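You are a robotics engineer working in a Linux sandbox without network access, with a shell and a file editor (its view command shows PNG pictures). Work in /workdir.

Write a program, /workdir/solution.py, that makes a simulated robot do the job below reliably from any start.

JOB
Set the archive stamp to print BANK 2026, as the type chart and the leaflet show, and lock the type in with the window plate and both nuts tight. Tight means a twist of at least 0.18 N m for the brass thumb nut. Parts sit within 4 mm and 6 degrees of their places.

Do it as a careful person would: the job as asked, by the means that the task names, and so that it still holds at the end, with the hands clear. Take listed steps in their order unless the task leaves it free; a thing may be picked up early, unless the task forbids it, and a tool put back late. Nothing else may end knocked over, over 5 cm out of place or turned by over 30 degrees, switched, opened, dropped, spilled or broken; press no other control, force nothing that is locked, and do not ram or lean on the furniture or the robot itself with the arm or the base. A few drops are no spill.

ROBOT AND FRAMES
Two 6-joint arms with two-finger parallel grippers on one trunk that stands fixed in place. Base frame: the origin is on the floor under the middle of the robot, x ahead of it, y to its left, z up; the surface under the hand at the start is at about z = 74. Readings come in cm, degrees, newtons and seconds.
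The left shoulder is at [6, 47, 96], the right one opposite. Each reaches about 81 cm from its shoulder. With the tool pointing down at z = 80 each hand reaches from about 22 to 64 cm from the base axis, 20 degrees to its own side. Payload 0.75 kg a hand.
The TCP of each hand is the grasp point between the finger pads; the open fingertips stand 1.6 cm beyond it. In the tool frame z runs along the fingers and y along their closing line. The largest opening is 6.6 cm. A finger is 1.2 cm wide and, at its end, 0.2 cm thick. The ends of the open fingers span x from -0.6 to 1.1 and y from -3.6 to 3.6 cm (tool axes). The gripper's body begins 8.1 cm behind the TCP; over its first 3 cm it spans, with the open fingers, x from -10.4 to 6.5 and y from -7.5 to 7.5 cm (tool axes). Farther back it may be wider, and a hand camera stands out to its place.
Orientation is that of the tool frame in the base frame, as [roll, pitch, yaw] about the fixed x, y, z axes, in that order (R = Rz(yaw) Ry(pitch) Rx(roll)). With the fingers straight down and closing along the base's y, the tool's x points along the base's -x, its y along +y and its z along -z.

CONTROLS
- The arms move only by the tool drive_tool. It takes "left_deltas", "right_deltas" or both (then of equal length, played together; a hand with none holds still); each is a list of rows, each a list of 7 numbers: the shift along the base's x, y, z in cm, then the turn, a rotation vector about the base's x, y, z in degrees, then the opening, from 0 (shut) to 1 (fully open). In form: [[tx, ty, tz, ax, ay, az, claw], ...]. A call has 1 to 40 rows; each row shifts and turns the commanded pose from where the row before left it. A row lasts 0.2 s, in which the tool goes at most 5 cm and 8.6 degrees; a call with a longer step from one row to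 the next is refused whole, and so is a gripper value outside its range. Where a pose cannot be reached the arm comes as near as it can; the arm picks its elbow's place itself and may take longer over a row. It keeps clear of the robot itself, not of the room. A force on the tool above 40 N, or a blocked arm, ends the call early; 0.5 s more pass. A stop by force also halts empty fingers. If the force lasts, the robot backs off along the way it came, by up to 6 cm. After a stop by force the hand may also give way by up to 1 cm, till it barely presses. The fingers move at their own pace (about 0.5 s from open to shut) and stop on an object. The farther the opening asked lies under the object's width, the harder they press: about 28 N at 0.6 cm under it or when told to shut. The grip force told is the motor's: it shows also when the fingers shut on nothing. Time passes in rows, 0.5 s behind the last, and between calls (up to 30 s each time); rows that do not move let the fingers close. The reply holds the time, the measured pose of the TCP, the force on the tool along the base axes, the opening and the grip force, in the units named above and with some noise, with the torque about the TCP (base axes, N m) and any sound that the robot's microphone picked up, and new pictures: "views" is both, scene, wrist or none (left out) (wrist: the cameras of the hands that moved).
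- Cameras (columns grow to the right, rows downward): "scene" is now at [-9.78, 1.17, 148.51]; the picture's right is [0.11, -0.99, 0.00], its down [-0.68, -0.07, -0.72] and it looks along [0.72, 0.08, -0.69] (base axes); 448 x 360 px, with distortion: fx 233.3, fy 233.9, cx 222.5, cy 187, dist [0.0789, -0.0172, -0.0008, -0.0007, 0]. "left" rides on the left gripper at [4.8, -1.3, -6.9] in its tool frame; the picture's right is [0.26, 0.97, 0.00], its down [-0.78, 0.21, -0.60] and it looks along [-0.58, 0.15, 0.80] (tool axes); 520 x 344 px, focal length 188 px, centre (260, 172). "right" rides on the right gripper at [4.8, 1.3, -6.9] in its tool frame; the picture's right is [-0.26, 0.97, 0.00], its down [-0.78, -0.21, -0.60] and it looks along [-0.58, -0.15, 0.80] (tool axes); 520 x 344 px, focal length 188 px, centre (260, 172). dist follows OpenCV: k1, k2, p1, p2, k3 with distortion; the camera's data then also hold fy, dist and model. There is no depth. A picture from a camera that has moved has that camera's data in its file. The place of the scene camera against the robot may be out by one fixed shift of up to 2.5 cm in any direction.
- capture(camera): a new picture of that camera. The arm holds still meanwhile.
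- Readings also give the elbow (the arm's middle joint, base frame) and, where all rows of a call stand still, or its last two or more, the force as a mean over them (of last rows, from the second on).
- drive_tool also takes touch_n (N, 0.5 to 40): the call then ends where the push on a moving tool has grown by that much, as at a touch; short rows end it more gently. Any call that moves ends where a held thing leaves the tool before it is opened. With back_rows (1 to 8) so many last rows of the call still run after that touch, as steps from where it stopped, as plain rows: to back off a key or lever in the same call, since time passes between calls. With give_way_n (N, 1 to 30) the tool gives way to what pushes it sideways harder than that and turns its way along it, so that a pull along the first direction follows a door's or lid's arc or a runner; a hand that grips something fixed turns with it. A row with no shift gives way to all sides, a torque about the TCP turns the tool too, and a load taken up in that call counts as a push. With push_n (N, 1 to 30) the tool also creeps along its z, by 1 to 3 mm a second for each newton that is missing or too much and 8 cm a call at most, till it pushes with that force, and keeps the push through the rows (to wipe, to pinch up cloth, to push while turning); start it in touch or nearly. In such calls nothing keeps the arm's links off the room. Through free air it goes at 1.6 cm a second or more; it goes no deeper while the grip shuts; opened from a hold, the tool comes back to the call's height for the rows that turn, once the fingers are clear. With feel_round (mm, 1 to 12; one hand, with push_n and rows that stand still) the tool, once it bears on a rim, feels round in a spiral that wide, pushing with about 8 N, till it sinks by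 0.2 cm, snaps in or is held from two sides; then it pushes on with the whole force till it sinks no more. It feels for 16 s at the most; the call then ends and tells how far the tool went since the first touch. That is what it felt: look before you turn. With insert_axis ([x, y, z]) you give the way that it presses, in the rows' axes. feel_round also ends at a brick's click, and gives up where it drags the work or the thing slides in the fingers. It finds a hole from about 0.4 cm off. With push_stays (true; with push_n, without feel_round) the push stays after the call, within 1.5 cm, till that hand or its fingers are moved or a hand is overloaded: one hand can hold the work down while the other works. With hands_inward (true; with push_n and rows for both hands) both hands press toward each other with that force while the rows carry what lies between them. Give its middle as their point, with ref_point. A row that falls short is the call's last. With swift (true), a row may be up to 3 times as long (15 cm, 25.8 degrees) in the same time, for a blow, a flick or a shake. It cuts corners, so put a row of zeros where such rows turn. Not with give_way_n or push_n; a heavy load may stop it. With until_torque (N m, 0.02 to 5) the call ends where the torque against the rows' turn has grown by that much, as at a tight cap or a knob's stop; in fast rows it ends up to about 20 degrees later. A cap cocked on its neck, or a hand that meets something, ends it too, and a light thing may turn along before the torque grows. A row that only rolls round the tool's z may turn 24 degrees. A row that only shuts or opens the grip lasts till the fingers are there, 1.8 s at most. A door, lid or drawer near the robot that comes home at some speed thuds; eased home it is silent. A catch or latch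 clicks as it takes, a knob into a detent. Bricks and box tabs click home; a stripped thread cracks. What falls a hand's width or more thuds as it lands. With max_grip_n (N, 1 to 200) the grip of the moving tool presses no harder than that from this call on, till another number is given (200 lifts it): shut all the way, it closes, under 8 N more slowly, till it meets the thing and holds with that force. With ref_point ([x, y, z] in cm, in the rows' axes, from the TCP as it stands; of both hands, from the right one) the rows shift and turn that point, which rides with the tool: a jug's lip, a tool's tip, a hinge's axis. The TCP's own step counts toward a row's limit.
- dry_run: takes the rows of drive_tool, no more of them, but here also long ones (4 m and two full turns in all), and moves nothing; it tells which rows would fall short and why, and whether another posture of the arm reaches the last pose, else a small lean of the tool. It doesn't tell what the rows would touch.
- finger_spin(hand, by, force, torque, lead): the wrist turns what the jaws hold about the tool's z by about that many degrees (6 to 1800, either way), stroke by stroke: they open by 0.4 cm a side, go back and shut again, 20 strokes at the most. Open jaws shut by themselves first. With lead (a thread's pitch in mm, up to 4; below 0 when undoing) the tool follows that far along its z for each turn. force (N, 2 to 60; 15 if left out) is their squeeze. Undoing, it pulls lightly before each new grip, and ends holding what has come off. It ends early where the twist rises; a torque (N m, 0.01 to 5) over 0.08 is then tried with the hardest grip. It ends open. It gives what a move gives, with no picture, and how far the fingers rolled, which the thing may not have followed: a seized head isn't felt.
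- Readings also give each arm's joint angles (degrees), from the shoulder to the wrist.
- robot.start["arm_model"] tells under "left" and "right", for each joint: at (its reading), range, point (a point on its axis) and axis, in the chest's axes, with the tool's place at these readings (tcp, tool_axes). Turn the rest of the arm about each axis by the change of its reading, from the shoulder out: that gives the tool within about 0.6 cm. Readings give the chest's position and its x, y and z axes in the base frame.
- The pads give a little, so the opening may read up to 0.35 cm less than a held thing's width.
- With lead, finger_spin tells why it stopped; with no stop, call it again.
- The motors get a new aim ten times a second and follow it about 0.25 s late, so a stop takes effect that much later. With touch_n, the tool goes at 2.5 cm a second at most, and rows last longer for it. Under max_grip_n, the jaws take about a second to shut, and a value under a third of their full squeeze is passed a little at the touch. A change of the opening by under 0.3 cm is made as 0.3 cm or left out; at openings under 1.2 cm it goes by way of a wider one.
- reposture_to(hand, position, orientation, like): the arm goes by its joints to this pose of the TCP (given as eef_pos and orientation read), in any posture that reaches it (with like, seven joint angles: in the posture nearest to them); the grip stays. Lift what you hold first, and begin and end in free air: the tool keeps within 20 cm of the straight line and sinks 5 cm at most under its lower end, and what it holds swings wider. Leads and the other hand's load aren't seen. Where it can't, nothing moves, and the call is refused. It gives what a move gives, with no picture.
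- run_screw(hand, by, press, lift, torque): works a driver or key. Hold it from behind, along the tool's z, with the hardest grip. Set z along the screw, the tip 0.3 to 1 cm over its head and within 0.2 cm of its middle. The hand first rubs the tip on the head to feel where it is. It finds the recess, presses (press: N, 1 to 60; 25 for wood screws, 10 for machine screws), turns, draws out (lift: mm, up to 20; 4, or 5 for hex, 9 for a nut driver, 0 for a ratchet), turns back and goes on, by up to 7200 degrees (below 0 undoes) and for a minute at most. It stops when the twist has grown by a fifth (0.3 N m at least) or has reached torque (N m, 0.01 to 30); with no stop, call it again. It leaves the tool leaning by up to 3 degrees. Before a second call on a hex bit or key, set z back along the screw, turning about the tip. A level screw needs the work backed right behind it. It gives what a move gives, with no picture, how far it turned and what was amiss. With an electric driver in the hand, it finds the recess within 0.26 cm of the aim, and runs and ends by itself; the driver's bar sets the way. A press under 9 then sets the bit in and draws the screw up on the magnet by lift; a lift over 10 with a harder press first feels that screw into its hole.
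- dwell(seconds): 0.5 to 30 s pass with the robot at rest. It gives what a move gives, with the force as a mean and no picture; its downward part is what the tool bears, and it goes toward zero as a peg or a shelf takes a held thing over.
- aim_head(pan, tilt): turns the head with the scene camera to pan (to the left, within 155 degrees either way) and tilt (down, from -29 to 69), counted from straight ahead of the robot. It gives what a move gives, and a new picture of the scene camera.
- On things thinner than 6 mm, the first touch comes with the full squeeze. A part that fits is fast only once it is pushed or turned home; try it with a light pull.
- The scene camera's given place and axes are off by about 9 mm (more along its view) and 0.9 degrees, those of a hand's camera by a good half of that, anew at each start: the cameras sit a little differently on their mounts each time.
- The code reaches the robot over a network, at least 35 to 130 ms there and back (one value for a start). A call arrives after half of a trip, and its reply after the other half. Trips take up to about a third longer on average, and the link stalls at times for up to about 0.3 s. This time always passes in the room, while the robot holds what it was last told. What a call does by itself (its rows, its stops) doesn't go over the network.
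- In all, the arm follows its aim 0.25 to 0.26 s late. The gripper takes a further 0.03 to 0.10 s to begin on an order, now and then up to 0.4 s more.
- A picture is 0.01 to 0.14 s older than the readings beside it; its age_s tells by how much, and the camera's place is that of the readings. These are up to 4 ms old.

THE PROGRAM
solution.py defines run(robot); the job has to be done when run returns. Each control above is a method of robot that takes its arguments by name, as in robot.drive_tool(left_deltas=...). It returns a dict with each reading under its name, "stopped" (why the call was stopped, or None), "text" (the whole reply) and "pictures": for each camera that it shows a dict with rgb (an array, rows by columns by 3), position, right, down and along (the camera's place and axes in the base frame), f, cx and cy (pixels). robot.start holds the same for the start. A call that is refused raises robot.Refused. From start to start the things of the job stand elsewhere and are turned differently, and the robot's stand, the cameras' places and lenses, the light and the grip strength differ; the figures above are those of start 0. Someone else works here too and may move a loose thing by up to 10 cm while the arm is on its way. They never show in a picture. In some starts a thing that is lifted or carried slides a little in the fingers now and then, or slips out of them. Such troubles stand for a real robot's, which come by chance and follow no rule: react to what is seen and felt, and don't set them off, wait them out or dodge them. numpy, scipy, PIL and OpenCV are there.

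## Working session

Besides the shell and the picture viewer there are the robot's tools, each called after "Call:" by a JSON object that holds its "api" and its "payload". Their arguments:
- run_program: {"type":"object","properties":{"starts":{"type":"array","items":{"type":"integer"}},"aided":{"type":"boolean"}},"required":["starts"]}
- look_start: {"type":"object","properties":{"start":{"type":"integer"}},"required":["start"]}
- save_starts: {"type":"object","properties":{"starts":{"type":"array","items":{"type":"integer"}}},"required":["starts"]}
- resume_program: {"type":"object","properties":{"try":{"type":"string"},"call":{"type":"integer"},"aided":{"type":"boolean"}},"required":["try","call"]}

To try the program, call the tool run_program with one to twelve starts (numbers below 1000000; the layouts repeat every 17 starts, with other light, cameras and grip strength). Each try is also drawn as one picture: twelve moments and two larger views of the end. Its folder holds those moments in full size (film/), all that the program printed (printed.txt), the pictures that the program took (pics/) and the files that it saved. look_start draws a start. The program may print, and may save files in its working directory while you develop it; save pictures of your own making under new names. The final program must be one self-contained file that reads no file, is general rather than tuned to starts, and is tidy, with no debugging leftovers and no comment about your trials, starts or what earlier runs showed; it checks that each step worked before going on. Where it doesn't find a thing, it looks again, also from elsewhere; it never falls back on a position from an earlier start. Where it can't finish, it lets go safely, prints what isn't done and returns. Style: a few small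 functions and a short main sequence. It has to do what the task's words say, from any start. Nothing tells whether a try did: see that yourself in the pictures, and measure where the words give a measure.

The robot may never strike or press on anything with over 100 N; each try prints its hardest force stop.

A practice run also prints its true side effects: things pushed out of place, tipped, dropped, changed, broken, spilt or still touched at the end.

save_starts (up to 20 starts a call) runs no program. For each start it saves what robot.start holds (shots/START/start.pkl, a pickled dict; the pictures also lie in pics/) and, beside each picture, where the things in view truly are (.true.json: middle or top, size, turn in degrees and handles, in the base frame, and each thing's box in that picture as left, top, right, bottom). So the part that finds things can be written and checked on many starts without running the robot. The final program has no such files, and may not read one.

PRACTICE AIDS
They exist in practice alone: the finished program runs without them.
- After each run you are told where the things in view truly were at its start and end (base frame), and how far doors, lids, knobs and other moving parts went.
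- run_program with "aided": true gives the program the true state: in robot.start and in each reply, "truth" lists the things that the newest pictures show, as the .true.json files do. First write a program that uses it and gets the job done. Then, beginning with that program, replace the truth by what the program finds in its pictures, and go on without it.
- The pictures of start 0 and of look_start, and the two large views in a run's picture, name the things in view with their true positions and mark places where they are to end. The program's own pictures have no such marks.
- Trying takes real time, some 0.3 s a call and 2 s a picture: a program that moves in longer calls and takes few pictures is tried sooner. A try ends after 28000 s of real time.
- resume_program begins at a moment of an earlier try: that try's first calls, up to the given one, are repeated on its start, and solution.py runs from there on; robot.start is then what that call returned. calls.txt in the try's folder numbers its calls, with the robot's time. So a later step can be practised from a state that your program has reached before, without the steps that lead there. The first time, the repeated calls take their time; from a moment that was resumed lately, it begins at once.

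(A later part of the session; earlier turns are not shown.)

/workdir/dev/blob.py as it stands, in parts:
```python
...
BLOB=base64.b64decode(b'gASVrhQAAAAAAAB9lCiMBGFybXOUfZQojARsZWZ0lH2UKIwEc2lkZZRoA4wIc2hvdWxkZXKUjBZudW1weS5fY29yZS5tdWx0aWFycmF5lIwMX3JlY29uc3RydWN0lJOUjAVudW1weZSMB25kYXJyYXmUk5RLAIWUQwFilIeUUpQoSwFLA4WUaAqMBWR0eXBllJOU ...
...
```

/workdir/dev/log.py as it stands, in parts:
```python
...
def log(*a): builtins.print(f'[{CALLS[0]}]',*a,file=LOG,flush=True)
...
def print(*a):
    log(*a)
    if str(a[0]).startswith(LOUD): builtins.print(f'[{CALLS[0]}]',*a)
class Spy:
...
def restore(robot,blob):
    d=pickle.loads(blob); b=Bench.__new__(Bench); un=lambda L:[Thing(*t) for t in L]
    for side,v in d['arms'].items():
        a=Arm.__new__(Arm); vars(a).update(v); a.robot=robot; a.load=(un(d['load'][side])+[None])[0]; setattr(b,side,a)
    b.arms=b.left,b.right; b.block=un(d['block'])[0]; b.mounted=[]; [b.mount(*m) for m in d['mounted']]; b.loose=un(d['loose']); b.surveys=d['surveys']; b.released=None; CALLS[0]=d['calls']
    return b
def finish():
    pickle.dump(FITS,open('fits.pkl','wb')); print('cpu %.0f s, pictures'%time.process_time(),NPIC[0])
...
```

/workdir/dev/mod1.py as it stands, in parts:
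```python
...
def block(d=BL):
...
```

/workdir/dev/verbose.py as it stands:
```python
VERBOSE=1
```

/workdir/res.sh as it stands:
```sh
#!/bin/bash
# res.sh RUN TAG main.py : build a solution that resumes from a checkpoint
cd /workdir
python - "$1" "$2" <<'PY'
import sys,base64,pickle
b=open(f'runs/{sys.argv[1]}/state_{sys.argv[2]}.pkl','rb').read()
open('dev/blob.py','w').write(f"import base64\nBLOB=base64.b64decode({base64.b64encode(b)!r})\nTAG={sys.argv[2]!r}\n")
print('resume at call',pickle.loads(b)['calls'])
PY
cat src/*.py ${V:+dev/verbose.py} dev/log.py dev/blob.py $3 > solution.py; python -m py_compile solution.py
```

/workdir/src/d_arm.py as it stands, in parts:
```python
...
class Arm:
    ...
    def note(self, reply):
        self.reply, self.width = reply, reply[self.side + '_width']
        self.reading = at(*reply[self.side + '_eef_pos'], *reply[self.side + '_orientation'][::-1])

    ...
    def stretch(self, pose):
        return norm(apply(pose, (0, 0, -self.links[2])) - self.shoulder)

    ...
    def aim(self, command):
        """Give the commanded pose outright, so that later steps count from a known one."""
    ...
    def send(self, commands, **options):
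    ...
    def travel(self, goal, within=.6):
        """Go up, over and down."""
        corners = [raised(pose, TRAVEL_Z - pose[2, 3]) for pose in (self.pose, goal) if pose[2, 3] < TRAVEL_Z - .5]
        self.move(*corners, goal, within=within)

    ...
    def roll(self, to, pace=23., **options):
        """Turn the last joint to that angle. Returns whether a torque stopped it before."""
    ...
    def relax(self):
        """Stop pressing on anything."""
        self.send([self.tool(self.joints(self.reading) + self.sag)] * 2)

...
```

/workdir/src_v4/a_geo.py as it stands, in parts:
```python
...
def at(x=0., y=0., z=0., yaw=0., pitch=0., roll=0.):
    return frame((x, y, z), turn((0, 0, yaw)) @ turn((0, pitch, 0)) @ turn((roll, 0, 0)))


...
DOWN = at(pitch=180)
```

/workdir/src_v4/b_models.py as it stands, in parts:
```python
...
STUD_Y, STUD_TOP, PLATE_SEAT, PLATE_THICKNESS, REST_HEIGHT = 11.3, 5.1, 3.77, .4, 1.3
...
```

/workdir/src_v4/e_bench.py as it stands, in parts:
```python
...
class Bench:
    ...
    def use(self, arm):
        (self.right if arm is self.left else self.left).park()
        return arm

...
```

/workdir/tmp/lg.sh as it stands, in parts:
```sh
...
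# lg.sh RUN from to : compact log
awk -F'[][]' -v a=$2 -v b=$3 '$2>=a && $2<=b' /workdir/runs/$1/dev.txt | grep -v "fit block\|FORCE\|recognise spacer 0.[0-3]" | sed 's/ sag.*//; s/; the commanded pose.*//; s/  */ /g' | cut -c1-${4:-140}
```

```bash
cd /workdir && awk -F'[][]' '$2>=560' runs/058_start105/dev.txt | grep -v "fit block\|FORCE\|   roll\|   grip\|error" | sed 's/; the commanded pose.*//; s/  */ /g; s/ sag \[[^]]*\] fr.*//' | cut -c1-230 | head -190
```

```text
[560] > grip [0] moved [0.04 0.04 -0.06] dq [-0.01 0.03 0.08 -0.06 -0.32] pose [33.37 1.41 75.86] cmd-read [-0.15 -0.42 -0.59 -0.12 -0.11 0.23] sag [-1.58 -0.19] F [-4.60 -7.20 3.10]
[561] r to [33.37 1.41 79.36] off [0.07 -0.11 -0.21 0.05 -0.09 -0.01] w 2.46
[563] r to [44.72 -1.06 83.86] off [0.08 -0.04 -0.04 -0.05 -0.09 -0.17] w 2.46
[564] truth nuts [([45.0, -1.3, 82.8], 75.0, 0)]
[564] fit nut 0.72 [0.03 -0.02 -0.08 0.01 -1.94 -0.02]
[565] r to [44.73 -1.02 81.64] off [-0.04 -0.10 -0.04 -0.07 0.16 -0.01] w 2.46
[566] truth nuts [([44.8, -1.2, 80.3], 75.0, 2)]
[566] fit nut 0.64 [-0.02 -0.01 0.04 0.00 -0.35 0.05]
[567] r to [44.76 -1.01 81.00] off [0.01 0.10 -0.05 -0.11 -0.03 -0.02] w 2.46
[571] > roll [110.42] moved [0.06 -0.51 -0.12] dq [-0.23 0.05 0.11 -0.34 0.86] pose [45.08 -1.58 80.35] cmd-read [0.40 -0.88 0.20 0.42 -1.04 0.71] sag [-1.52 -0.61] F [-9.40 -15.10 5.80]
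[572] > relax moved [0.00 -0.02 0.05] dq [-0.02 0.10 -0.30 0.03 0.30] pose [45.08 -1.60 80.40] cmd-read [0.08 -1.62 -0.32 -0.03 -0.12 -0.14] sag [-1.52 -0.61] F [-14.20 -17.20 -3.90]
[573] thread [0.27 -0.07 -0.53] rise 0.26 [0.09 0.03 1.90] [0.21 -0.03 1.89]
[575] > roll [165] moved [-0.31 -0.08 -0.38] dq [0.13 -0.28 1.26 0.18 -0.45] pose [44.78 -1.64 80.29] cmd-read [-0.07 -1.86 -0.08 -0.21 -0.87 0.51] sag [-1.52 -0.61] F [-8.90 -9.40 0.60]
[576] > relax moved [0.00 0.04 0.27] dq [0.04 0.32 -1.15 -0.02 0.95] pose [44.78 -1.60 80.56] cmd-read [0.02 -1.84 0.54 0.03 -0.77 -0.21] sag [-1.52 -0.61] F [5.10 7.20 -0.80]
[577] > grip [3.80] moved [0.01 0.00 0.00] dq [-0.01 -0.07 0.14 0.01 -0.12] pose [44.79 -1.60 80.56] cmd-read [0.03 -1.77 0.40 0.01 -0.65 0.19] sag [-1.52 -0.61] F [-2.10 -2.50 0.20]
[578] > roll [-165] moved [0.09 0.06 -0.01] dq [-0.01 -0.09 0.22 -0.08 -0.47] pose [44.88 -1.54 80.55] cmd-read [0.04 -1.67 0.18 0.10 -0.19 -0.57] sag [-1.52 -0.61] F [8.90 11.20 -0.50]
[579] truth nuts [([45.0, -1.2, 79.3], -95.0, 0)]
[579] fit nut 0.83 [0.08 -0.24 0.05 -0.42 0.57 0.00]
[580] > lift [-0.33] moved [0.08 -0.00 -0.41] dq [-0.08 0.73 -0.68 0.06 0.05] pose [44.77 -1.33 79.99] cmd-read [0.05 -1.94 0.33 -0.02 -0.40 0.05] sag [-1.73 -0.61] F [-9.70 -13.50 -1.60]
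[581] > sway [-0.09 0.21] moved [0.04 0.24 0.36] dq [0.02 -0.08 -0.53 0.26 0.04] pose [44.81 -1.09 80.35] cmd-read [0.03 -1.86 0.86 0.27 -0.76 -0.10] sag [-1.73 -0.61] F [-3.10 -4.80 0.40]
[582] > lift [-0.28] moved [-0.10 -0.02 -0.67] dq [0.01 0.44 0.39 0.16 -0.56] pose [44.71 -1.11 79.68] cmd-read [0.02 -1.90 0.46 0.11 -0.47 -0.15] sag [-1.82 -0.61] F [-4.30 -5.50 0.10]
[583] > lift [0.39] moved [0.02 0.04 0.25] dq [0.00 0.07 -0.62 0.02 0.51] pose [44.73 -1.07 79.93] cmd-read [0.02 -2.26 1.09 0.09 -0.61 0.21] sag [-2.04 -0.61] F [11.00 12.10 0.30]
[584] > grip [0] moved [-0.01 -0.02 -0.01] dq [0.02 0.17 -0.31 -0.07 0.28] pose [44.72 -1.09 79.92] cmd-read [-0.00 -2.42 1.40 0.16 -0.89 0.11] sag [-2.04 -0.61] F [-12.20 -17.30 0.40]
[584] nut 0.83 [0.06 -0.24 0.05] [-0.03 -0.04 0.15] 2.43
[585] > roll [165] moved [-0.04 0.03 0.18] dq [0.05 -0.31 0.28 -0.00 -0.06] pose [44.68 -1.06 80.10] cmd-read [-0.05 -2.11 1.11 0.17 -0.83 1.00] sag [-2.04 -0.61] F [-16.70 -20.70 0.30]
[585] stroke False 164 0.58
[586] > grip [3.80] moved [0.00 0.00 0.19] dq [-0.04 -0.26 0.15 0.12 0.03] pose [44.68 -1.06 80.29] cmd-read [-0.01 -1.85 0.96 0.04 -0.86 0.24] sag [-2.04 -0.61] F [-9.60 -13.00 0.90]
[587] > roll [-165] moved [-0.23 -0.04 -0.68] dq [0.15 -0.12 1.53 -0.03 -1.12] pose [44.45 -1.10 79.61] cmd-read [-0.17 -1.73 -0.57 0.07 0.25 -0.41] sag [-2.04 -0.61] F [7.60 10.60 -1.10]
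[588] truth nuts [([44.9, -1.2, 79.2], -64.0, 0)]
[588] fit nut 0.86 [-0.09 -0.04 0.03 -0.11 0.55 0.00]
[589] > lift [0.45] moved [0.18 0.05 0.55] dq [-0.10 -0.08 -0.89 -0.00 0.63] pose [44.60 -1.05 80.17] cmd-read [-0.13 -2.38 0.12 0.08 -0.11 -0.08] sag [-2.21 -0.61] F [13.10 17.50 -0.50]
[590] > grip [0] moved [0.06 -0.11 -0.11] dq [-0.11 -0.25 0.71 -0.00 -0.47] pose [44.66 -1.16 80.06] cmd-read [-0.02 -2.13 -0.58 0.08 0.36 -0.02] sag [-2.21 -0.61] F [15.90 20.00 0.50]
[590] nut 0.86 [-0.09 -0.03 0.03] [0.02 0.03 0.01] 2.43
[591] > roll [165] moved [0.15 -0.06 0.35] dq [-0.07 0.12 -0.88 -0.21 0.77] pose [44.81 -1.22 80.41] cmd-read [0.05 -2.25 0.30 0.29 -0.41 0.89] sag [-2.21 -0.61] F [9.30 10.40 -2.70]
[591] stroke False 164 0.49
[592] > grip [3.80] moved [-0.05 0.00 -0.21] dq [0.01 -0.03 0.46 0.09 -0.40] pose [44.76 -1.22 80.20] cmd-read [0.05 -2.21 -0.16 0.21 -0.01 0.04] sag [-2.21 -0.61] F [13.90 16.40 -1.40]
[593] > roll [-165] moved [0.04 0.19 0.62] dq [0.03 0.10 -1.39 0.16 0.96] pose [44.80 -1.03 80.82] cmd-read [0.01 -2.31 1.23 0.05 -0.97 -0.03] sag [-2.21 -0.61] F [0.50 0.90 -0.50]
[594] truth nuts [([45.0, -1.3, 79.1], -35.0, 0)]
[594] fit nut 0.82 [0.06 -0.02 0.01 -0.12 0.20 0.01]
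[595] > lift [-0.76] moved [0.07 -0.04 -1.01] dq [-0.06 0.47 1.01 -0.08 -1.52] pose [44.71 -1.06 79.82] cmd-read [0.01 -1.96 -0.16 0.13 -0.12 0.08] sag [-2.08 -0.61] F [12.10 15.50 -2.00]
[596] > lift [0.25] moved [0.05 0.13 0.58] dq [-0.01 0.01 -1.14 0.16 0.87] pose [44.76 -0.93 80.40] cmd-read [0.02 -2.33 0.97 -0.03 -0.76 0.21] sag [-2.21 -0.61] F [-4.30 -5.20 -2.10]
[597] > lift [-0.33] moved [0.15 0.17 0.33] dq [-0.00 0.22 -1.06 -0.02 0.33] pose [44.91 -0.76 80.73] cmd-read [0.02 -2.13 2.03 -0.01 -1.40 0.16] sag [-2.17 -0.61] F [-13.50 -17.80 -0.40]
[598] > lift [-0.66] moved [-0.08 -0.06 -1.23] dq [0.01 0.38 1.59 0.03 -1.77] pose [44.83 -0.82 79.50] cmd-read [0.01 -1.93 0.44 -0.03 -0.24 0.06] sag [-2.05 -0.61] F [7.70 10.70 3.60]
[599] > grip [0] moved [0.10 -0.10 0.01] dq [-0.09 -0.24 0.48 -0.13 -0.30] pose [44.93 -0.92 79.51] cmd-read [0.11 -1.69 -0.04 0.09 0.06 -0.01] sag [-2.05 -0.61] F [-2.20 -4.30 0.20]
[599] nut 0.82 [0.06 -0.03 0.01] [-0.26 -0.23 0.56] 2.43
[600] > roll [165] moved [-0.11 0.04 0.04] dq [0.12 0.24 -0.56 -0.04 0.56] pose [44.82 -0.88 79.55] cmd-read [-0.01 -1.92 0.52 0.13 -0.49 0.99] sag [-2.05 -0.61] F [12.50 16.30 5.30]
[600] stroke False 164 0.40
[601] > grip [3.80] moved [0.13 -0.07 0.02] dq [-0.08 -0.17 0.31 -0.18 -0.30] pose [44.95 -0.95 79.57] cmd-read [0.07 -1.76 0.21 0.31 -0.20 0.11] sag [-2.05 -0.61] F [-0.30 -1.40 -0.60]
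[602] > roll [-165] moved [-0.11 0.15 0.22] dq [0.04 0.05 -0.55 0.39 0.43] pose [44.84 -0.80 79.79] cmd-read [0.02 -1.81 0.76 -0.08 -0.63 -0.59] sag [-2.05 -0.61] F [0.10 0.70 1.00]
[603] truth nuts [([44.9, -1.2, 79.0], -3.0, 0)]
[603] fit nut 0.77 [-0.08 0.07 0.00 -0.03 0.35 0.01]
[604] > lift [0.28] moved [0.03 -0.11 -0.27] dq [-0.04 -0.09 0.69 -0.15 -0.51] pose [44.84 -1.01 79.52] cmd-read [0.01 -2.22 -0.30 0.01 0.16 0.23] sag [-2.14 -0.61] F [14.10 18.20 -1.70]
[605] > lift [0.54] moved [0.04 0.01 0.76] dq [-0.01 -0.39 -0.67 -0.01 0.97] pose [44.88 -1.00 80.28] cmd-read [0.03 -2.25 0.37 0.02 -0.30 0.25] sag [-2.19 -0.61] F [11.50 15.00 -1.30]
[606] > lift [-0.22] moved [-0.04 -0.05 -0.45] dq [0.03 0.10 0.66 -0.08 -0.63] pose [44.84 -1.05 79.83] cmd-read [0.00 -2.09 -0.29 0.11 0.13 0.14] sag [-2.14 -0.61] F [12.70 16.20 -1.10]
[607] > lift [0.23] moved [0.07 0.10 0.74] dq [-0.02 0.19 -1.80 0.09 1.50] pose [44.91 -0.95 80.57] cmd-read [0.02 -2.55 1.51 0.02 -1.15 0.14] sag [-2.35 -0.61] F [-9.60 -11.80 -2.50]
[608] > grip [0] moved [0.06 0.06 0.43] dq [0.01 -0.02 -0.77 -0.05 0.61] pose [44.97 -0.89 81.00] cmd-read [0.01 -2.53 2.28 0.07 -1.75 0.09] sag [-2.35 -0.61] F [-5.00 -6.40 -1.90]
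[608] nut 0.77 [-0.08 0.08 0.00] [-0.30 -0.26 -0.94] 2.43
[609] > roll [165] moved [-0.15 0.01 -0.20] dq [0.10 -0.65 1.68 0.03 -1.09] pose [44.82 -0.88 80.80] cmd-read [-0.09 -1.88 0.60 0.03 -0.67 1.02] sag [-2.35 -0.61] F [4.90 5.90 -1.10]
[609] stroke False 164 0.31
[610] > grip [3.80] moved [0.03 0.02 0.05] dq [-0.01 0.16 -0.41 -0.01 0.23] pose [44.85 -0.86 80.85] cmd-read [-0.09 -2.04 1.01 0.04 -0.90 0.35] sag [-2.35 -0.61] F [-11.50 -14.20 -1.90]
[611] > roll [-165] moved [0.00 -0.01 -0.10] dq [-0.03 -0.20 0.59 0.06 -0.48] pose [44.85 -0.87 80.75] cmd-read [-0.06 -1.84 0.42 -0.02 -0.42 -0.71] sag [-2.35 -0.61] F [-0.30 0.30 0.50]
[612] truth nuts [([44.9, -1.2, 78.9], 27.0, 0)]
[612] fit nut 0.76 [-0.00 0.01 -0.00 -0.19 0.10 0.01]
[613] > lift [-0.72] moved [0.26 0.17 0.06] dq [-0.05 0.54 -1.17 -0.14 0.00] pose [45.04 -0.73 80.84] cmd-read [-0.05 -2.22 1.63 0.14 -1.34 -0.09] sag [-2.28 -0.61] F [-12.20 -16.20 -0.50]
[614] > lift [-0.78] moved [-0.14 -0.07 -1.35] dq [0.01 0.10 2.36 0.12 -2.30] pose [44.90 -0.80 79.49] cmd-read [-0.07 -1.66 -0.73 0.01 0.24 -0.14] sag [-1.97 -0.61] F [15.60 19.50 2.00]
[615] > lift [0.57] moved [0.08 0.05 1.01] dq [-0.00 -0.59 -0.74 -0.06 1.04] pose [44.98 -0.75 80.50] cmd-read [-0.06 -1.91 0.00 0.08 -0.27 -0.13] sag [-1.94 -0.61] F [-8.40 -12.50 -2.00]
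[616] > lift [-0.44] moved [-0.05 -0.07 -0.87] dq [0.01 0.38 0.90 -0.06 -1.07] pose [44.93 -0.82 79.63] cmd-read [-0.07 -1.92 -0.90 0.14 0.39 -0.17] sag [-1.93 -0.61] F [13.70 17.10 -1.70]
[617] > grip [0] moved [0.10 -0.07 -0.05] dq [-0.09 0.34 -0.58 -0.07 0.36] pose [45.03 -0.89 79.58] cmd-read [0.02 -2.26 -0.31 0.20 0.02 -0.16] sag [-1.93 -0.61] F [1.00 0.70 0.10]
[617] nut 0.76 [0.00 0.01 -0.00] [-0.37 -0.27 0.48] 2.43
[618] > roll [165] moved [-0.07 -0.02 0.14] dq [0.02 0.02 -0.32 0.06 0.52] pose [44.96 -0.91 79.72] cmd-read [-0.01 -2.28 0.01 0.15 -0.50 -0.07] sag [-1.93 -0.61] F [9.40 10.90 -3.10]
[618] stroke False 165 0.21
[619] > grip [3.80] moved [0.06 0.07 0.07] dq [0.01 0.07 -0.25 -0.04 -0.03] pose [45.02 -0.84 79.79] cmd-read [-0.02 -2.34 0.26 0.19 -0.47 -0.09] sag [-1.93 -0.61] F [-6.70 -9.80 -2.50]
[620] > roll [-165] moved [-0.07 0.30 0.56] dq [0.19 -0.10 -0.85 0.11 0.49] pose [44.95 -0.54 80.35] cmd-read [-0.21 -2.24 1.11 0.08 -0.96 -0.94] sag [-1.93 -0.61] F [2.90 5.30 -0.20]
[621] truth nuts [([45.1, -1.3, 78.8], 95.0, 0)]
[621] fit nut 0.76 [0.09 -0.02 0.00 -0.12 0.06 0.00]
[622] > lift [-0.31] moved [0.09 -0.02 -0.89] dq [-0.07 0.71 0.27 -0.02 -0.99] pose [44.85 -0.56 79.49] cmd-read [-0.19 -2.35 0.41 0.10 -0.22 -0.34] sag [-2.14 -0.61] F [13.60 17.80 2.10]
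[623] > lift [0.57] moved [0.00 -0.03 0.87] dq [-0.05 -0.67 -0.34 0.12 0.97] pose [44.85 -0.59 80.36] cmd-read [-0.14 -2.01 0.75 -0.02 -0.66 -0.16] sag [-2.07 -0.61] F [7.60 11.60 0.60]
[624] > lift [-0.30] moved [-0.09 -0.13 -0.85] dq [-0.00 0.11 1.40 -0.03 -1.21] pose [44.76 -0.72 79.51] cmd-read [-0.13 -1.90 -0.66 0.01 0.27 -0.10] sag [-1.99 -0.61] F [12.00 16.80 1.80]
[625] > lift [0.55] moved [0.02 0.00 0.49] dq [-0.03 0.21 -1.38 0.07 1.34] pose [44.78 -0.72 80.00] cmd-read [-0.10 -2.72 0.72 -0.06 -0.56 0.09] sag [-2.35 -0.61] F [13.30 17.00 -1.30]
[626] > grip [0] moved [0.24 -0.21 -0.02] dq [-0.23 -0.16 0.37 -0.22 -0.26] pose [45.02 -0.93 79.98] cmd-read [0.13 -2.56 0.35 0.16 -0.30 0.05] sag [-2.35 -0.61] F [2.30 1.70 0.20]
[626] nut 0.76 [0.09 -0.03 0.00] [-0.36 -0.23 0.08] 2.43
[627] drive_tool STOPPED stopped in row 13 (right hand): the force on the tool passed its limit at 40 N (the readings are from after the stop)
[628] > roll [165] moved [0.13 -0.75 0.06] dq [-0.41 -0.05 -0.03 -0.37 1.49] pose [45.15 -1.68 80.04] cmd-read [0.54 -2.51 0.37 0.53 -1.79 0.22] sag [-2.35 -0.61] F [2.00 -0.90 1.00]
[628] stroke False -58 0.12
[629] > grip [3.80] moved [-0.17 0.64 -0.07] dq [0.42 -0.43 1.01 0.22 -1.90] pose [44.98 -1.04 79.97] cmd-read [0.12 -2.08 -0.64 0.30 0.11 0.07] sag [-2.35 -0.61] F [14.10 17.70 -2.00]
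[630] > roll [-165] moved [-0.01 0.19 0.34] dq [0.02 0.19 -1.05 0.32 0.62] pose [44.97 -0.85 80.31] cmd-read [0.10 -2.27 0.42 -0.01 -0.50 0.08] sag [-2.35 -0.61] F [8.30 11.10 -0.50]
[631] truth nuts [([45.1, -1.2, 78.8], -6.0, 0)]
[631] fit nut 0.74 [0.03 0.03 -0.01 -0.15 0.06 0.01]
[632] > sway [-0.15 -0.24] moved [-0.00 -0.14 -0.30] dq [-0.06 0.09 0.39 -0.08 -0.18] pose [44.81 -1.06 79.94] cmd-read [0.08 -2.24 -0.36 -0.02 0.51 0.02] sag [-2.35 -0.61] F [12.30 16.30 -3.70]
[633] > sway [-0.14 -0.09] moved [-0.17 -0.15 0.04] dq [0.02 -0.10 0.11 0.06 0.60] pose [44.64 -1.21 79.98] cmd-read [0.06 -2.14 -0.47 0.08 0.35 0.04] sag [-2.35 -0.61] F [6.20 8.60 -2.50]
[634] > grip [0] moved [0.00 0.00 0.00] dq [0.03 0.05 -0.10 -0.10 0.08] pose [44.64 -1.21 79.98] cmd-read [0.03 -2.19 -0.37 0.18 0.27 0.01] sag [-2.35 -0.61] F [14.90 18.20 -0.20]
[634] nut 0.74 [0.03 0.03 -0.01] [0.04 0.07 0.08] 2.43
[635] drive_tool STOPPED stopped in row 32 (right hand): the torque grew by the amount asked
[636] > roll [165] moved [0.02 -0.13 0.00] dq [-0.11 -0.43 0.86 0.04 -0.39] pose [44.66 -1.34 79.98] cmd-read [0.13 -1.75 -1.24 0.14 0.67 0.46] sag [-2.35 -0.61] F [17.00 21.10 0.40]
[636] stroke True 128 0.09
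[637] > grip [3.80] moved [0.00 0.02 0.03] dq [0.02 0.19 -0.43 -0.02 0.30] pose [44.66 -1.32 80.01] cmd-read [0.11 -1.94 -0.80 0.16 0.36 -0.03] sag [-2.35 -0.61] F [-1.50 -2.30 -3.60]
[638] > roll [-45] moved [-0.02 0.04 0.12] dq [-0.01 -0.24 0.25 0.14 -0.15] pose [44.64 -1.28 80.13] cmd-read [0.12 -1.70 -1.05 0.02 0.51 -0.66] sag [-2.35 -0.61] F [13.20 15.70 -1.10]
[639] truth nuts [([44.9, -1.4, 78.7], 63.0, 0)]
[639] fit nut 0.64 [-0.10 -0.18 -0.01 0.00 -0.00 -0.00]
[640] > grip [0] moved [0.10 -0.06 -0.06] dq [-0.06 -0.14 0.40 -0.16 -0.39] pose [44.76 -1.13 79.97] cmd-read [0.11 -1.74 -1.31 0.08 0.79 -0.20] sag [-2.35 -0.61] F [0.70 0.30 -0.10]
[640] nut 0.64 [-0.12 -0.18 -0.01] [-0.08 -0.01 0.10] 2.49
[641] > roll [-40] moved [0.00 0.02 0.24] dq [0.01 0.19 -0.85 0.00 0.77] pose [44.76 -1.11 80.21] cmd-read [0.10 -1.93 -0.46 0.07 0.02 1.25] sag [-2.35 -0.61] F [-12.10 -15.90 -5.80]
[642] > roll [-35] moved [-0.01 0.00 0.06] dq [0.00 -0.08 0.03 0.02 0.04] pose [44.75 -1.11 80.27] cmd-read [0.10 -1.85 -0.50 0.05 -0.02 0.93] sag [-2.35 -0.61] F [-2.10 -4.40 -3.40]
[643] > roll [-30] moved [0.01 -0.01 0.01] dq [-0.00 -0.06 0.10 -0.04 -0.06] pose [44.76 -1.12 80.28] cmd-read [0.10 -1.80 -0.59 0.09 0.05 0.59] sag [-2.35 -0.61] F [0.10 -2.70 -2.90]
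[644] > roll [-25] moved [-0.01 -0.03 -0.14] dq [0.00 0.00 0.27 -0.04 -0.22] pose [44.75 -1.15 80.14] cmd-read [0.10 -1.80 -0.86 0.13 0.26 0.73] sag [-2.35 -0.61] F [10.40 13.60 -2.50]
[645] > roll [-20] moved [0.01 -0.01 0.02] dq [-0.03 0.07 -0.19 0.04 0.16] pose [44.76 -1.16 80.16] cmd-read [0.12 -1.87 -0.67 0.09 0.10 1.25] sag [-2.35 -0.61] F [-11.70 -15.90 -5.20]
[645] wring [0.25 0.17 0.09 0.14 0.30] 23.5
[646] > grip [3.80] moved [-0.02 0.00 0.02] dq [0.00 -0.24 0.43 0.03 -0.27] pose [44.74 -1.16 80.18] cmd-read [0.12 -1.64 -1.10 0.06 0.37 0.21] sag [-2.35 -0.61] F [6.80 8.50 -0.40]
[647] > roll [-45] moved [0.00 0.00 0.04] dq [-0.01 0.01 -0.09 0.04 0.10] pose [44.74 -1.16 80.22] cmd-read [0.13 -1.64 -1.01 0.02 0.27 -0.62] sag [-2.35 -0.61] F [-5.60 -7.50 -3.20]
[648] truth nuts [([44.9, -1.4, 78.7], 63.0, 0)]
[648] fit nut 0.62 [0.01 0.06 -0.00 0.02 0.01 -0.00]
[649] > grip [0] moved [0.11 -0.08 0.04] dq [-0.11 -0.26 0.45 -0.07 -0.32] pose [44.75 -1.21 80.25] cmd-read [0.16 -1.63 -1.00 -0.00 0.31 -0.09] sag [-2.35 -0.61] F [2.30 2.90 -0.70]
[649] nut 0.62 [0.02 0.06 -0.00] [-0.07 0.07 -0.18] 2.49
[650] > roll [-40] moved [0.01 0.00 0.03] dq [0.02 0.15 -0.36 -0.08 0.27] pose [44.76 -1.21 80.28] cmd-read [0.14 -1.78 -0.64 0.08 0.04 1.09] sag [-2.35 -0.61] F [-6.20 -9.10 0.00]
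[651] > roll [-35] moved [0.00 0.01 -0.02] dq [0.00 0.07 -0.11 0.02 0.04] pose [44.76 -1.20 80.26] cmd-read [0.14 -1.85 -0.53 0.06 -0.01 0.67] sag [-2.35 -0.61] F [-3.50 -6.20 0.40]
[652] > roll [-30] moved [-0.01 0.01 0.01] dq [0.01 -0.26 0.49 0.02 -0.36] pose [44.75 -1.19 80.27] cmd-read [0.14 -1.60 -1.03 0.05 0.36 0.50] sag [-2.35 -0.61] F [-0.40 -0.70 0.10]
[653] > roll [-25] moved [0.03 0.06 0.14] dq [-0.02 0.35 -0.96 0.10 0.62] pose [44.78 -1.13 80.41] cmd-read [0.15 -1.94 -0.06 -0.05 -0.27 0.66] sag [-2.35 -0.61] F [-15.00 -18.10 0.90]
[654] > roll [-20] moved [-0.04 0.01 0.11] dq [0.06 -0.14 0.07 -0.07 0.08] pose [44.74 -1.12 80.52] cmd-read [0.09 -1.80 -0.13 0.02 -0.35 0.97] sag [-2.35 -0.61] F [6.00 4.60 -1.20]
[655] > roll [-15] moved [0.01 0.00 -0.05] dq [-0.00 0.12 -0.14 -0.01 0.05] pose [44.75 -1.12 80.47] cmd-read [0.10 -1.92 0.00 0.03 -0.40 1.44] sag [-2.35 -0.61] F [4.70 3.90 -1.50]
[655] wring [0.23 0.16 0.12 0.18 0.26 0.31] 22.6
[656] > grip [3.80] moved [0.03 0.03 -0.06] dq [0.00 -0.32 0.76 -0.04 -0.73] pose [44.78 -1.09 80.41] cmd-read [0.09 -1.60 -0.76 0.07 0.33 0.25] sag [-2.35 -0.61] F [10.60 13.70 0.30]
[657] r to [44.78 -1.09 84.41] off [0.07 0.13 0.71 0.32 -0.26 -0.05] w 3.84
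[658] r to [44.71 -1.08 84.10] off [-0.06 0.13 0.65 0.53 -0.55 0.11] w 3.84
[659] truth nuts [([44.9, -1.3, 78.7], 62.0, 0)]
[659] brass 4.1263065
[659] fit nut 0.80 [0.02 -0.10 -0.28 0.05 0.01 -0.00]
[659] NUT 0.05081824928704748
[660] r to [44.71 -1.08 84.10] off [0.05 0.08 0.31 0.33 -0.10 0.15] w 3.84
[661] truth nuts [([44.9, -1.3, 78.7], 62.0, 0)]
[661] brass 4.0912313
[661] fit nut 0.78 [0.03 -0.10 -0.29 0.05 0.00 -0.00]
[662] r to [44.61 -1.20 80.36] off [0.04 0.03 0.11 0.16 -0.31 -0.30] w 3.84
[663] > grip [3.80] moved [0.02 0.04 0.00] dq [0.00 0.02 -0.03 0.01 -0.10] pose [44.67 -1.13 80.48] cmd-read [0.08 -0.09 -1.38 0.04 0.45 -0.05] sag [-1.50 -0.87] F [-9.20 -12.70 2.40]
[664] > roll [-45] moved [0.04 0.07 0.04] dq [0.02 0.20 -0.47 -0.03 0.22] pose [44.71 -1.06 80.52] cmd-read [0.06 -0.29 -0.91 0.07 0.24 -0.47] sag [-1.50 -0.87] F [-12.10 -16.50 1.70]
[665] truth nuts [([44.9, -1.3, 78.7], 62.0, 0)]
[665] fit nut 0.66 [0.06 -0.12 0.00 0.07 0.03 -0.00]
[666] > lift [-0.44] moved [0.13 0.01 -0.28] dq [-0.07 0.36 -0.15 -0.11 -0.34] pose [44.70 -0.84 80.22] cmd-read [0.05 -1.45 -0.52 0.02 -0.02 0.03] sag [-1.47 -0.87] F [3.20 4.00 0.30]
[667] > sway [-0.10 -0.36] moved [-0.06 -0.26 -0.09] dq [-0.00 0.04 0.07 -0.29 0.59] pose [44.64 -1.10 80.13] cmd-read [0.06 -1.49 -0.59 -0.08 0.39 0.16] sag [-1.47 -0.87] F [8.80 11.00 -1.30]
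[668] > grip [0] moved [0.05 -0.03 0.01] dq [-0.04 -0.09 0.17 -0.06 -0.17] pose [44.69 -1.13 80.14] cmd-read [0.10 -1.40 -0.76 -0.01 0.56 0.27] sag [-1.47 -0.87] F [9.60 12.80 0.00]
[668] nut 0.66 [0.06 -0.12 0.00] [-0.08 -0.05 -0.08] 2.49
[669] > roll [-40] moved [0.00 -0.06 -0.01] dq [0.01 -0.02 0.06 -0.13 0.08] pose [44.69 -1.19 80.13] cmd-read [0.09 -1.38 -0.82 0.12 0.48 1.18] sag [-1.47 -0.87] F [-2.00 -6.00 0.90]
[670] > roll [-35] moved [0.02 -0.01 0.02] dq [-0.01 -0.04 0.04 -0.03 -0.03] pose [44.71 -1.20 80.15] cmd-read [0.10 -1.34 -0.86 0.15 0.51 1.00] sag [-1.47 -0.87] F [-3.50 -5.80 0.80]
[671] > roll [-30] moved [-0.04 -0.03 0.08] dq [0.02 -0.01 -0.15 -0.02 0.34] pose [44.67 -1.23 80.23] cmd-read [0.08 -1.33 -0.71 0.17 0.17 0.44] sag [-1.47 -0.87] F [-12.00 -16.00 -0.30]
[672] > roll [-25] moved [0.00 -0.01 0.00] dq [-0.05 -0.04 0.07 0.14 -0.04] pose [44.67 -1.24 80.23] cmd-read [0.13 -1.29 -0.78 0.03 0.22 0.64] sag [-1.47 -0.87] F [-1.10 -2.20 0.10]
[673] > roll [-20] moved [0.00 -0.01 0.04] dq [-0.01 0.08 -0.23 0.01 0.26] pose [44.67 -1.25 80.27] cmd-read [0.13 -1.37 -0.54 0.01 -0.04 0.93] sag [-1.47 -0.87] F [-6.00 -8.50 -0.40]
[674] > roll [-15] moved [0.08 -0.05 -0.01] dq [-0.02 0.04 -0.04 -0.22 -0.01] pose [44.75 -1.30 80.26] cmd-read [0.15 -1.41 -0.51 0.24 -0.04 1.23] sag [-1.47 -0.87] F [-5.00 -9.20 -0.20]
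[675] > roll [-10] moved [-0.04 -0.06 0.03] dq [0.01 -0.03 -0.01 -0.02 0.24] pose [44.71 -1.36 80.29] cmd-read [0.15 -1.38 -0.50 0.26 -0.28 1.30] sag [-1.47 -0.87] F [-10.40 -16.00 0.50]
[675] wring [0.22 0.20 0.16 0.13 0.25 0.24 0.31] 23.0
[676] > grip [3.80] moved [-0.03 0.04 0.01] dq [-0.00 0.03 -0.09 0.15 0.05] pose [44.68 -1.32 80.30] cmd-read [0.15 -1.40 -0.41 0.11 -0.33 0.34] sag [-1.47 -0.87] F [-7.20 -11.70 -1.20]
[677] > roll [-45] moved [0.03 0.13 -0.05] dq [0.00 -0.01 0.12 0.14 -0.50] pose [44.71 -1.19 80.25] cmd-read [0.15 -1.40 -0.54 -0.03 0.18 -0.45] sag [-1.47 -0.87] F [-0.10 -1.80 0.20]
[678] truth nuts [([44.9, -1.2, 78.7], 61.0, 0)]
[678] fit nut 0.69 [0.03 -0.00 0.00 0.10 0.00 -0.00]
[679] > lift [-0.19] moved [0.01 -0.15 -0.43] dq [-0.04 0.08 0.69 -0.19 -0.63] pose [44.60 -1.25 79.82] cmd-read [0.11 -1.37 -1.02 0.03 0.49 -0.16] sag [-1.42 -0.87] F [12.50 16.10 0.70]
[680] > lift [0.24] moved [-0.05 -0.07 0.30] dq [-0.00 -0.20 -0.20 0.03 0.67] pose [44.55 -1.32 80.12] cmd-read [0.12 -1.45 -0.82 0.00 0.05 0.04] sag [-1.44 -0.87] F [-8.30 -12.20 -2.90]
[681] > sway [0.06 0.15] moved [0.10 0.18 0.24] dq [0.02 0.06 -0.55 0.02 0.07] pose [44.65 -1.14 80.36] cmd-read [0.09 -1.50 -0.27 0.10 -0.46 0.00] sag [-1.44 -0.87] F [-5.50 -7.10 -0.60]
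[682] > lift [-0.30] moved [-0.04 0.08 -0.43] dq [0.07 0.24 0.36 -0.01 -0.76] pose [44.61 -1.06 79.93] cmd-read [0.02 -1.40 -0.63 0.11 0.02 0.03] sag [-1.42 -0.87] F [-9.90 -14.40 -0.70]
[683] > grip [0] moved [0.03 0.01 0.03] dq [-0.02 0.08 -0.21 0.01 0.13] pose [44.64 -1.05 79.96] cmd-read [0.04 -1.48 -0.43 0.10 -0.11 0.07] sag [-1.42 -0.87] F [-2.30 -2.90 -0.20]
[683] nut 0.69 [0.03 -0.00 0.00] [-0.04 -0.14 0.10] 2.49
[684] > roll [-40] moved [0.02 0.04 -0.03] dq [-0.01 -0.10 0.27 0.04 -0.40] pose [44.66 -1.01 79.93] cmd-read [0.05 -1.37 -0.70 0.06 0.29 1.01] sag [-1.42 -0.87] F [2.70 2.20 -0.70]
[685] > roll [-35] moved [0.00 -0.02 0.01] dq [-0.03 -0.08 0.15 0.04 -0.08] pose [44.66 -1.03 79.94] cmd-read [0.08 -1.29 -0.84 0.02 0.37 1.05] sag [-1.42 -0.87] F [-1.10 -3.60 0.60]
[686] > roll [-30] moved [0.01 -0.02 0.02] dq [0.03 0.09 -0.20 -0.14 0.23] pose [44.67 -1.05 79.96] cmd-read [0.05 -1.38 -0.64 0.16 0.14 0.44] sag [-1.42 -0.87] F [-8.70 -13.20 -1.40]
[687] > roll [-25] moved [0.00 -0.02 0.02] dq [-0.05 -0.11 0.18 0.12 -0.10] pose [44.67 -1.07 79.98] cmd-read [0.10 -1.26 -0.82 0.05 0.24 0.73] sag [-1.42 -0.87] F [0.90 0.50 0.40]
[688] > roll [-20] moved [-0.02 0.04 0.09] dq [-0.02 0.19 -0.58 0.21 0.53] pose [44.65 -1.03 80.07] cmd-read [0.12 -1.45 -0.23 -0.16 -0.29 1.31] sag [-1.42 -0.87] F [-13.90 -20.20 0.30]
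[689] > roll [-15] moved [0.04 0.01 0.01] dq [0.05 -0.10 0.21 -0.24 -0.27] pose [44.69 -1.02 80.08] cmd-read [0.07 -1.35 -0.44 0.08 -0.02 1.21] sag [-1.42 -0.87] F [-0.90 -3.20 0.70]
[690] > roll [-10] moved [0.03 -0.02 0.00] dq [-0.05 0.13 -0.26 0.07 0.22] pose [44.72 -1.04 80.08] cmd-read [0.12 -1.48 -0.18 0.01 -0.23 1.46] sag [-1.42 -0.87] F [6.60 6.70 0.10]
[690] wring [0.25 0.19 0.10 0.09 0.21 0.28 0.29] 23.0
[691] > grip [3.80] moved [-0.02 0.02 -0.01] dq [0.02 -0.03 0.07 0.03 -0.08] pose [44.70 -1.02 80.07] cmd-read [0.11 -1.45 -0.25 -0.02 -0.16 0.43] sag [-1.42 -0.87] F [3.70 4.40 0.50]
[692] r to [44.70 -1.02 84.07] off [0.01 -0.09 -0.11 -0.06 -0.20 0.28] w 3.78
[693] r to [44.71 -1.08 84.10] off [-0.05 0.10 -0.04 0.12 0.26 -0.30] w 3.78
[694] truth nuts [([44.9, -1.3, 78.7], 61.0, 0)]
[694] brass 4.1995997
[694] fit nut 0.76 [0.04 -0.10 -0.25 0.03 0.02 -0.00]
[694] NUT 0.08340719478840697
[694] cpu 10 s, pictures 22
```

```bash
cd /workdir && cat > dev/r4.py <<'E'
def run(robot):
    robot=Spy(robot)
    try:
        bench=restore(robot,BLOB)
        for a in bench.arms: a.note(robot.start)
        arm=bench.use(bench.right)
        log('links',arm.links)
        stud=bench.block.pose@at(0,-STUD_Y,STUD_TOP+5)
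        bearing = np.degrees(np.arctan2(*(stud[:3, 3] - arm.shoulder)[1::-1]))
        for tilt in (5,8,11,15):
            pose=at(*stud[:3, 3], bearing, -tilt) @ DOWN
            arm.travel(pose); arm.relax()
            log('TILT',tilt,'stretch cmd %.2f read %.2f'%(arm.stretch(arm.command),arm.stretch(arm.reading)))
            def series(name,f,n):
                Z=[];Q=[];F=[]
                for i in range(n):
                    f(i); Z.append(arm.pose[2,3]); Q.append(arm.reply['right_joint angles']); F.append(arm.reply['right_ft_force'][1])
                Q=np.array(Q)
                log('  ',name,'z',np.array(Z)-np.mean(Z)); log('      elbow',Q[:,3]-Q[0,3]); log('      should',Q[:,1]-Q[0,1]); log('      F',np.round(F))
            series('still',lambda i: arm.send([arm.command]*3),10)
            series('dwell',lambda i: arm.note(robot.dwell(seconds=1.)),6)
            series('roll',lambda i: arm.roll(100*(-1)**i),6)
            series('aim',lambda i: arm.aim(arm.command@at(yaw=60*(-1)**i)),6)
    except Exception: builtins.print(traceback.format_exc())
    finish()
E
./res.sh 057_start105 p dev/r4.py
```

```text
resume at call 538
```

Call:
{"api": "resume_program", "payload": {"try": "057_start105", "call": 538}}

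```text
start 105: the program ran to its end; ended at 1115 s after 121 calls; force stops 0; side effects: none; picture: runs/059_start105/film.png
truly, at the start (base frame, cm): letter b type middle [48.1, 34.7, 75.3], turned -90.0 degrees; letter a type middle [31.5, -10.4, 75.3], turned -131.0 degrees; letter n type middle [38.9, 45.2, 75.3], turned -106.0 degrees; letter k type middle [61.0, -9.7, 75.3], turned -129.0 degrees; type spacer middle [52.4, 25.4, 75.0], turned -114.0 degrees; figure two type middle [42.2, -19.3, 75.3], turned -93.0 degrees; figure nought type middle [36.5, 26.4, 75.3], turned -108.0 degrees; figure two type middle [45.7, 41.0, 75.3], turned -108.0 degrees; figure six type middle [35.9, -0.7, 75.3], turned -98.0 degrees; window plate middle [60.0, 25.0, 75.5], turned -84.0 degrees; brass thumb nut middle [55.6, -4.7, 74.5], turned 80.0 degrees; brass thumb nut middle [62.4, -22.4, 74.5], turned 55.0 degrees; stamp block middle [45.0, 10.0, 76.6], turned -90.0 degrees; figure five type middle [43.0, 36.5, 75.3], turned -86.0 degrees; letter x type middle [49.0, -16.5, 75.3], turned -97.0 degrees; plate rest middle [60.0, 25.0, 74.6], turned -84.0 degrees
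truly, at the end (base frame, cm): letter b type middle [44.9, 3.7, 78.3], turned -90.0 degrees; letter a type middle [44.9, 5.6, 78.3], turned -90.0 degrees; letter n type middle [44.9, 7.5, 78.3], turned -90.0 degrees; letter k type middle [44.9, 9.3, 78.3], turned -90.0 degrees; type spacer middle [44.9, 10.7, 78.0], turned -90.0 degrees; figure two type middle [44.9, 15.2, 78.3], turned -90.0 degrees; figure nought type middle [44.9, 13.6, 78.3], turned -90.0 degrees; figure two type middle [44.9, 12.0, 78.3], turned -90.0 degrees; figure six type middle [44.9, 16.8, 78.3], turned -90.0 degrees; window plate middle [44.8, 10.2, 78.4], turned -90.0 degrees; brass thumb nut middle [55.6, -4.7, 74.5], turned 80.0 degrees; brass thumb nut middle [62.4, -22.4, 74.5], turned 55.0 degrees; stamp block middle [44.9, 10.1, 76.6], turned -90.0 degrees; letter x type middle [49.0, -16.5, 75.3], turned -97.0 degrees; figure five type middle [43.0, 36.5, 75.3], turned -86.0 degrees; plate rest middle [60.0, 25.0, 74.6], turned -84.0 degrees
[659] cpu 1 s, pictures 0
```

```bash
cd /workdir && grep -v "FORCE\|   roll [-0-9]" runs/059_start105/dev.txt | cut -c1-200
```

```text
[539]   l to [31.99 47.00 91.00] off [-0.10 -0.10 0.70 -0.20 -1.67 0.05] w 5.94 sag [0.15 -1.89 0.36 -0.29 -0.62 0.04] fr [0.15 1.08 0.43 0.10 0.22 0.10]
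[539] links [30.58 30.00 19.97]
[540]   r to [44.71 -1.08 84.10] off [-0.05 -0.19 -0.86 -0.80 0.59 -0.16] w 3.3 sag [-0.01 -0.80 -0.33 -0.34 -0.06 0.30] fr [0.17 1.16 0.33 0.10 0.11 0.13]
[541] TILT 5 stretch cmd 59.06 read 59.09
[551]    still z [-0.07 -0.05 -0.02 -0.01 0.00 0.01 0.02 0.02 0.03 0.03]
[551]       elbow [0.00 -0.10 -0.10 -0.10 -0.20 -0.20 -0.20 -0.30 -0.30 -0.30]
[551]       should [0.00 0.00 0.00 0.00 0.00 0.00 0.00 0.00 0.00 0.10]
[551]       F [-15.00 -13.00 -10.00 -9.00 -8.00 -8.00 -7.00 -6.00 -5.00 -5.00]
[557]    dwell z [0.01 0.00 0.00 0.00 -0.01 -0.01]
[557]       elbow [0.00 0.00 0.00 -0.10 -0.10 -0.10]
[557]       should [0.00 0.00 0.00 0.00 0.00 0.00]
[557]       F [-4.00 -4.00 -3.00 -4.00 -3.00 -2.00]
[563]    roll z [-0.52 -0.12 0.03 0.54 -0.13 0.19]
[563]       elbow [0.00 -0.60 -0.90 -2.00 -0.50 -1.20]
[563]       should [0.00 0.00 0.00 0.10 0.00 0.00]
[563]       F [1.00 12.00 -3.00 -14.00 14.00 -6.00]
[569]    aim z [0.07 -0.01 0.04 0.00 -0.05 -0.06]
[569]       elbow [0.00 0.20 0.10 0.20 0.30 0.40]
[569]       should [0.00 0.00 0.00 0.00 -0.10 -0.10]
[569]       F [-11.00 8.00 2.00 3.00 13.00 14.00]
[570]   r to [44.71 -1.08 84.10] off [0.07 -0.03 -0.10 0.01 -0.17 -0.34] w 3.3 sag [0.04 -1.60 0.02 -0.32 -0.37 0.19] fr [0.17 1.13 0.34 0.10 0.12 0.13]
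[571] TILT 8 stretch cmd 57.96 read 57.95
[581]    still z [-0.09 -0.07 -0.05 -0.03 0.02 0.03 0.04 0.05 0.06 0.07]
[581]       elbow [0.00 -0.10 -0.10 -0.10 -0.20 -0.20 -0.20 -0.20 -0.30 -0.30]
[581]       should [0.00 0.00 0.00 0.00 0.00 0.00 0.00 0.00 0.00 0.00]
[581]       F [-10.00 -9.00 -7.00 -7.00 -6.00 -6.00 -4.00 -4.00 -3.00 -4.00]
[587]    dwell z [-0.01 -0.00 -0.00 0.01 0.01 0.01]
[587]       elbow [0.00 0.00 0.00 0.00 0.00 0.00]
[587]       should [0.00 0.00 0.00 0.00 0.00 0.00]
[587]       F [-2.00 -3.00 -2.00 -2.00 -1.00 -1.00]
[593]    roll z [-0.03 -0.24 0.16 0.06 0.01 0.03]
[593]       elbow [0.00 0.50 -0.30 -0.10 0.00 0.00]
[593]       should [0.00 -0.10 -0.10 -0.10 -0.10 -0.10]
[593]       F [-0.00 14.00 10.00 12.00 -1.00 -3.00]
[599]    aim z [0.02 0.04 0.07 0.08 0.04 -0.23]
[599]       elbow [0.00 0.00 0.00 -0.10 0.10 0.60]
[599]       should [0.00 0.00 0.00 0.00 0.00 -0.10]
[599]       F [7.00 -5.00 1.00 4.00 3.00 16.00]
[600]   r to [44.71 -1.08 84.10] off [-0.01 -0.10 -0.10 -0.04 -0.32 0.15] w 3.3 sag [0.05 -1.61 -0.14 -0.17 -0.12 -0.12] fr [0.17 1.13 0.33 0.10 0.11 0.11]
[601] TILT 11 stretch cmd 56.92 read 56.81
[611]    still z [-0.07 -0.05 -0.03 -0.02 0.00 0.01 0.02 0.03 0.04 0.05]
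[611]       elbow [0.00 -0.10 -0.10 -0.10 -0.20 -0.20 -0.20 -0.20 -0.20 -0.20]
[611]       should [0.00 0.00 0.00 0.00 0.00 0.00 0.00 0.00 0.00 0.00]
[611]       F [-8.00 -6.00 -6.00 -5.00 -4.00 -3.00 -3.00 -4.00 -3.00 -2.00]
[617]    dwell z [-0.01 -0.01 -0.00 0.01 0.01 0.01]
[617]       elbow [0.00 0.00 0.00 0.00 0.00 0.00]
[617]       should [0.00 0.00 0.00 0.00 0.00 0.00]
[617]       F [-2.00 -3.00 -1.00 -1.00 -0.00 -1.00]
[623]    roll z [0.09 -0.05 0.05 -0.03 -0.06 0.01]
[623]       elbow [0.00 0.30 0.10 0.30 0.40 0.20]
[623]       should [0.00 0.00 0.00 0.00 0.00 0.00]
[623]       F [-1.00 -6.00 4.00 1.00 6.00 5.00]
[629]    aim z [-0.01 0.01 0.03 -0.01 -0.03 0.02]
[629]       elbow [0.00 -0.10 -0.20 0.00 -0.10 -0.20]
[629]       should [0.00 0.00 0.00 0.00 0.00 0.00]
[629]       F [10.00 8.00 -9.00 -1.00 6.00 0.00]
[630]   r to [44.71 -1.08 84.10] off [-0.04 -0.01 0.00 -0.17 0.14 0.16] w 3.3 sag [0.03 -1.35 -0.82 0.07 0.42 -0.12] fr [0.17 1.13 0.31 0.11 0.10 0.11]
[631] TILT 15 stretch cmd 55.72 read 55.58
[641]    still z [-0.09 -0.07 -0.05 -0.03 0.01 0.02 0.04 0.05 0.06 0.06]
[641]       elbow [0.00 0.00 0.00 -0.10 -0.10 -0.10 -0.10 -0.10 -0.10 -0.10]
[641]       should [0.00 0.00 0.00 0.00 0.00 0.00 0.00 -0.10 -0.10 -0.10]
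[641]       F [-4.00 -3.00 -3.00 -2.00 -1.00 -1.00 -0.00 -1.00 -0.00 0.00]
[647]    dwell z [-0.02 -0.01 -0.00 0.01 0.02 0.02]
[647]       elbow [0.00 0.00 0.00 -0.10 -0.10 -0.10]
[647]       should [0.00 0.00 0.00 0.00 0.00 0.00]
[647]       F [0.00 0.00 -0.00 0.00 0.00 0.00]
[653]    roll z [-0.00 0.03 0.05 -0.05 -0.05 0.00]
[653]       elbow [0.00 0.00 -0.10 0.10 0.10 0.10]
[653]       should [0.00 0.00 0.00 0.00 0.00 0.00]
[653]       F [-4.00 4.00 -5.00 -5.00 4.00 3.00]
[659]    aim z [-0.02 -0.00 -0.03 0.01 0.03 0.04]
[659]       elbow [0.00 0.00 -0.10 -0.10 -0.10 -0.10]
[659]       should [0.00 0.00 0.00 0.00 0.00 0.00]
[659]       F [2.00 -7.00 -4.00 -5.00 2.00 4.00]
[659] cpu 1 s, pictures 0
```

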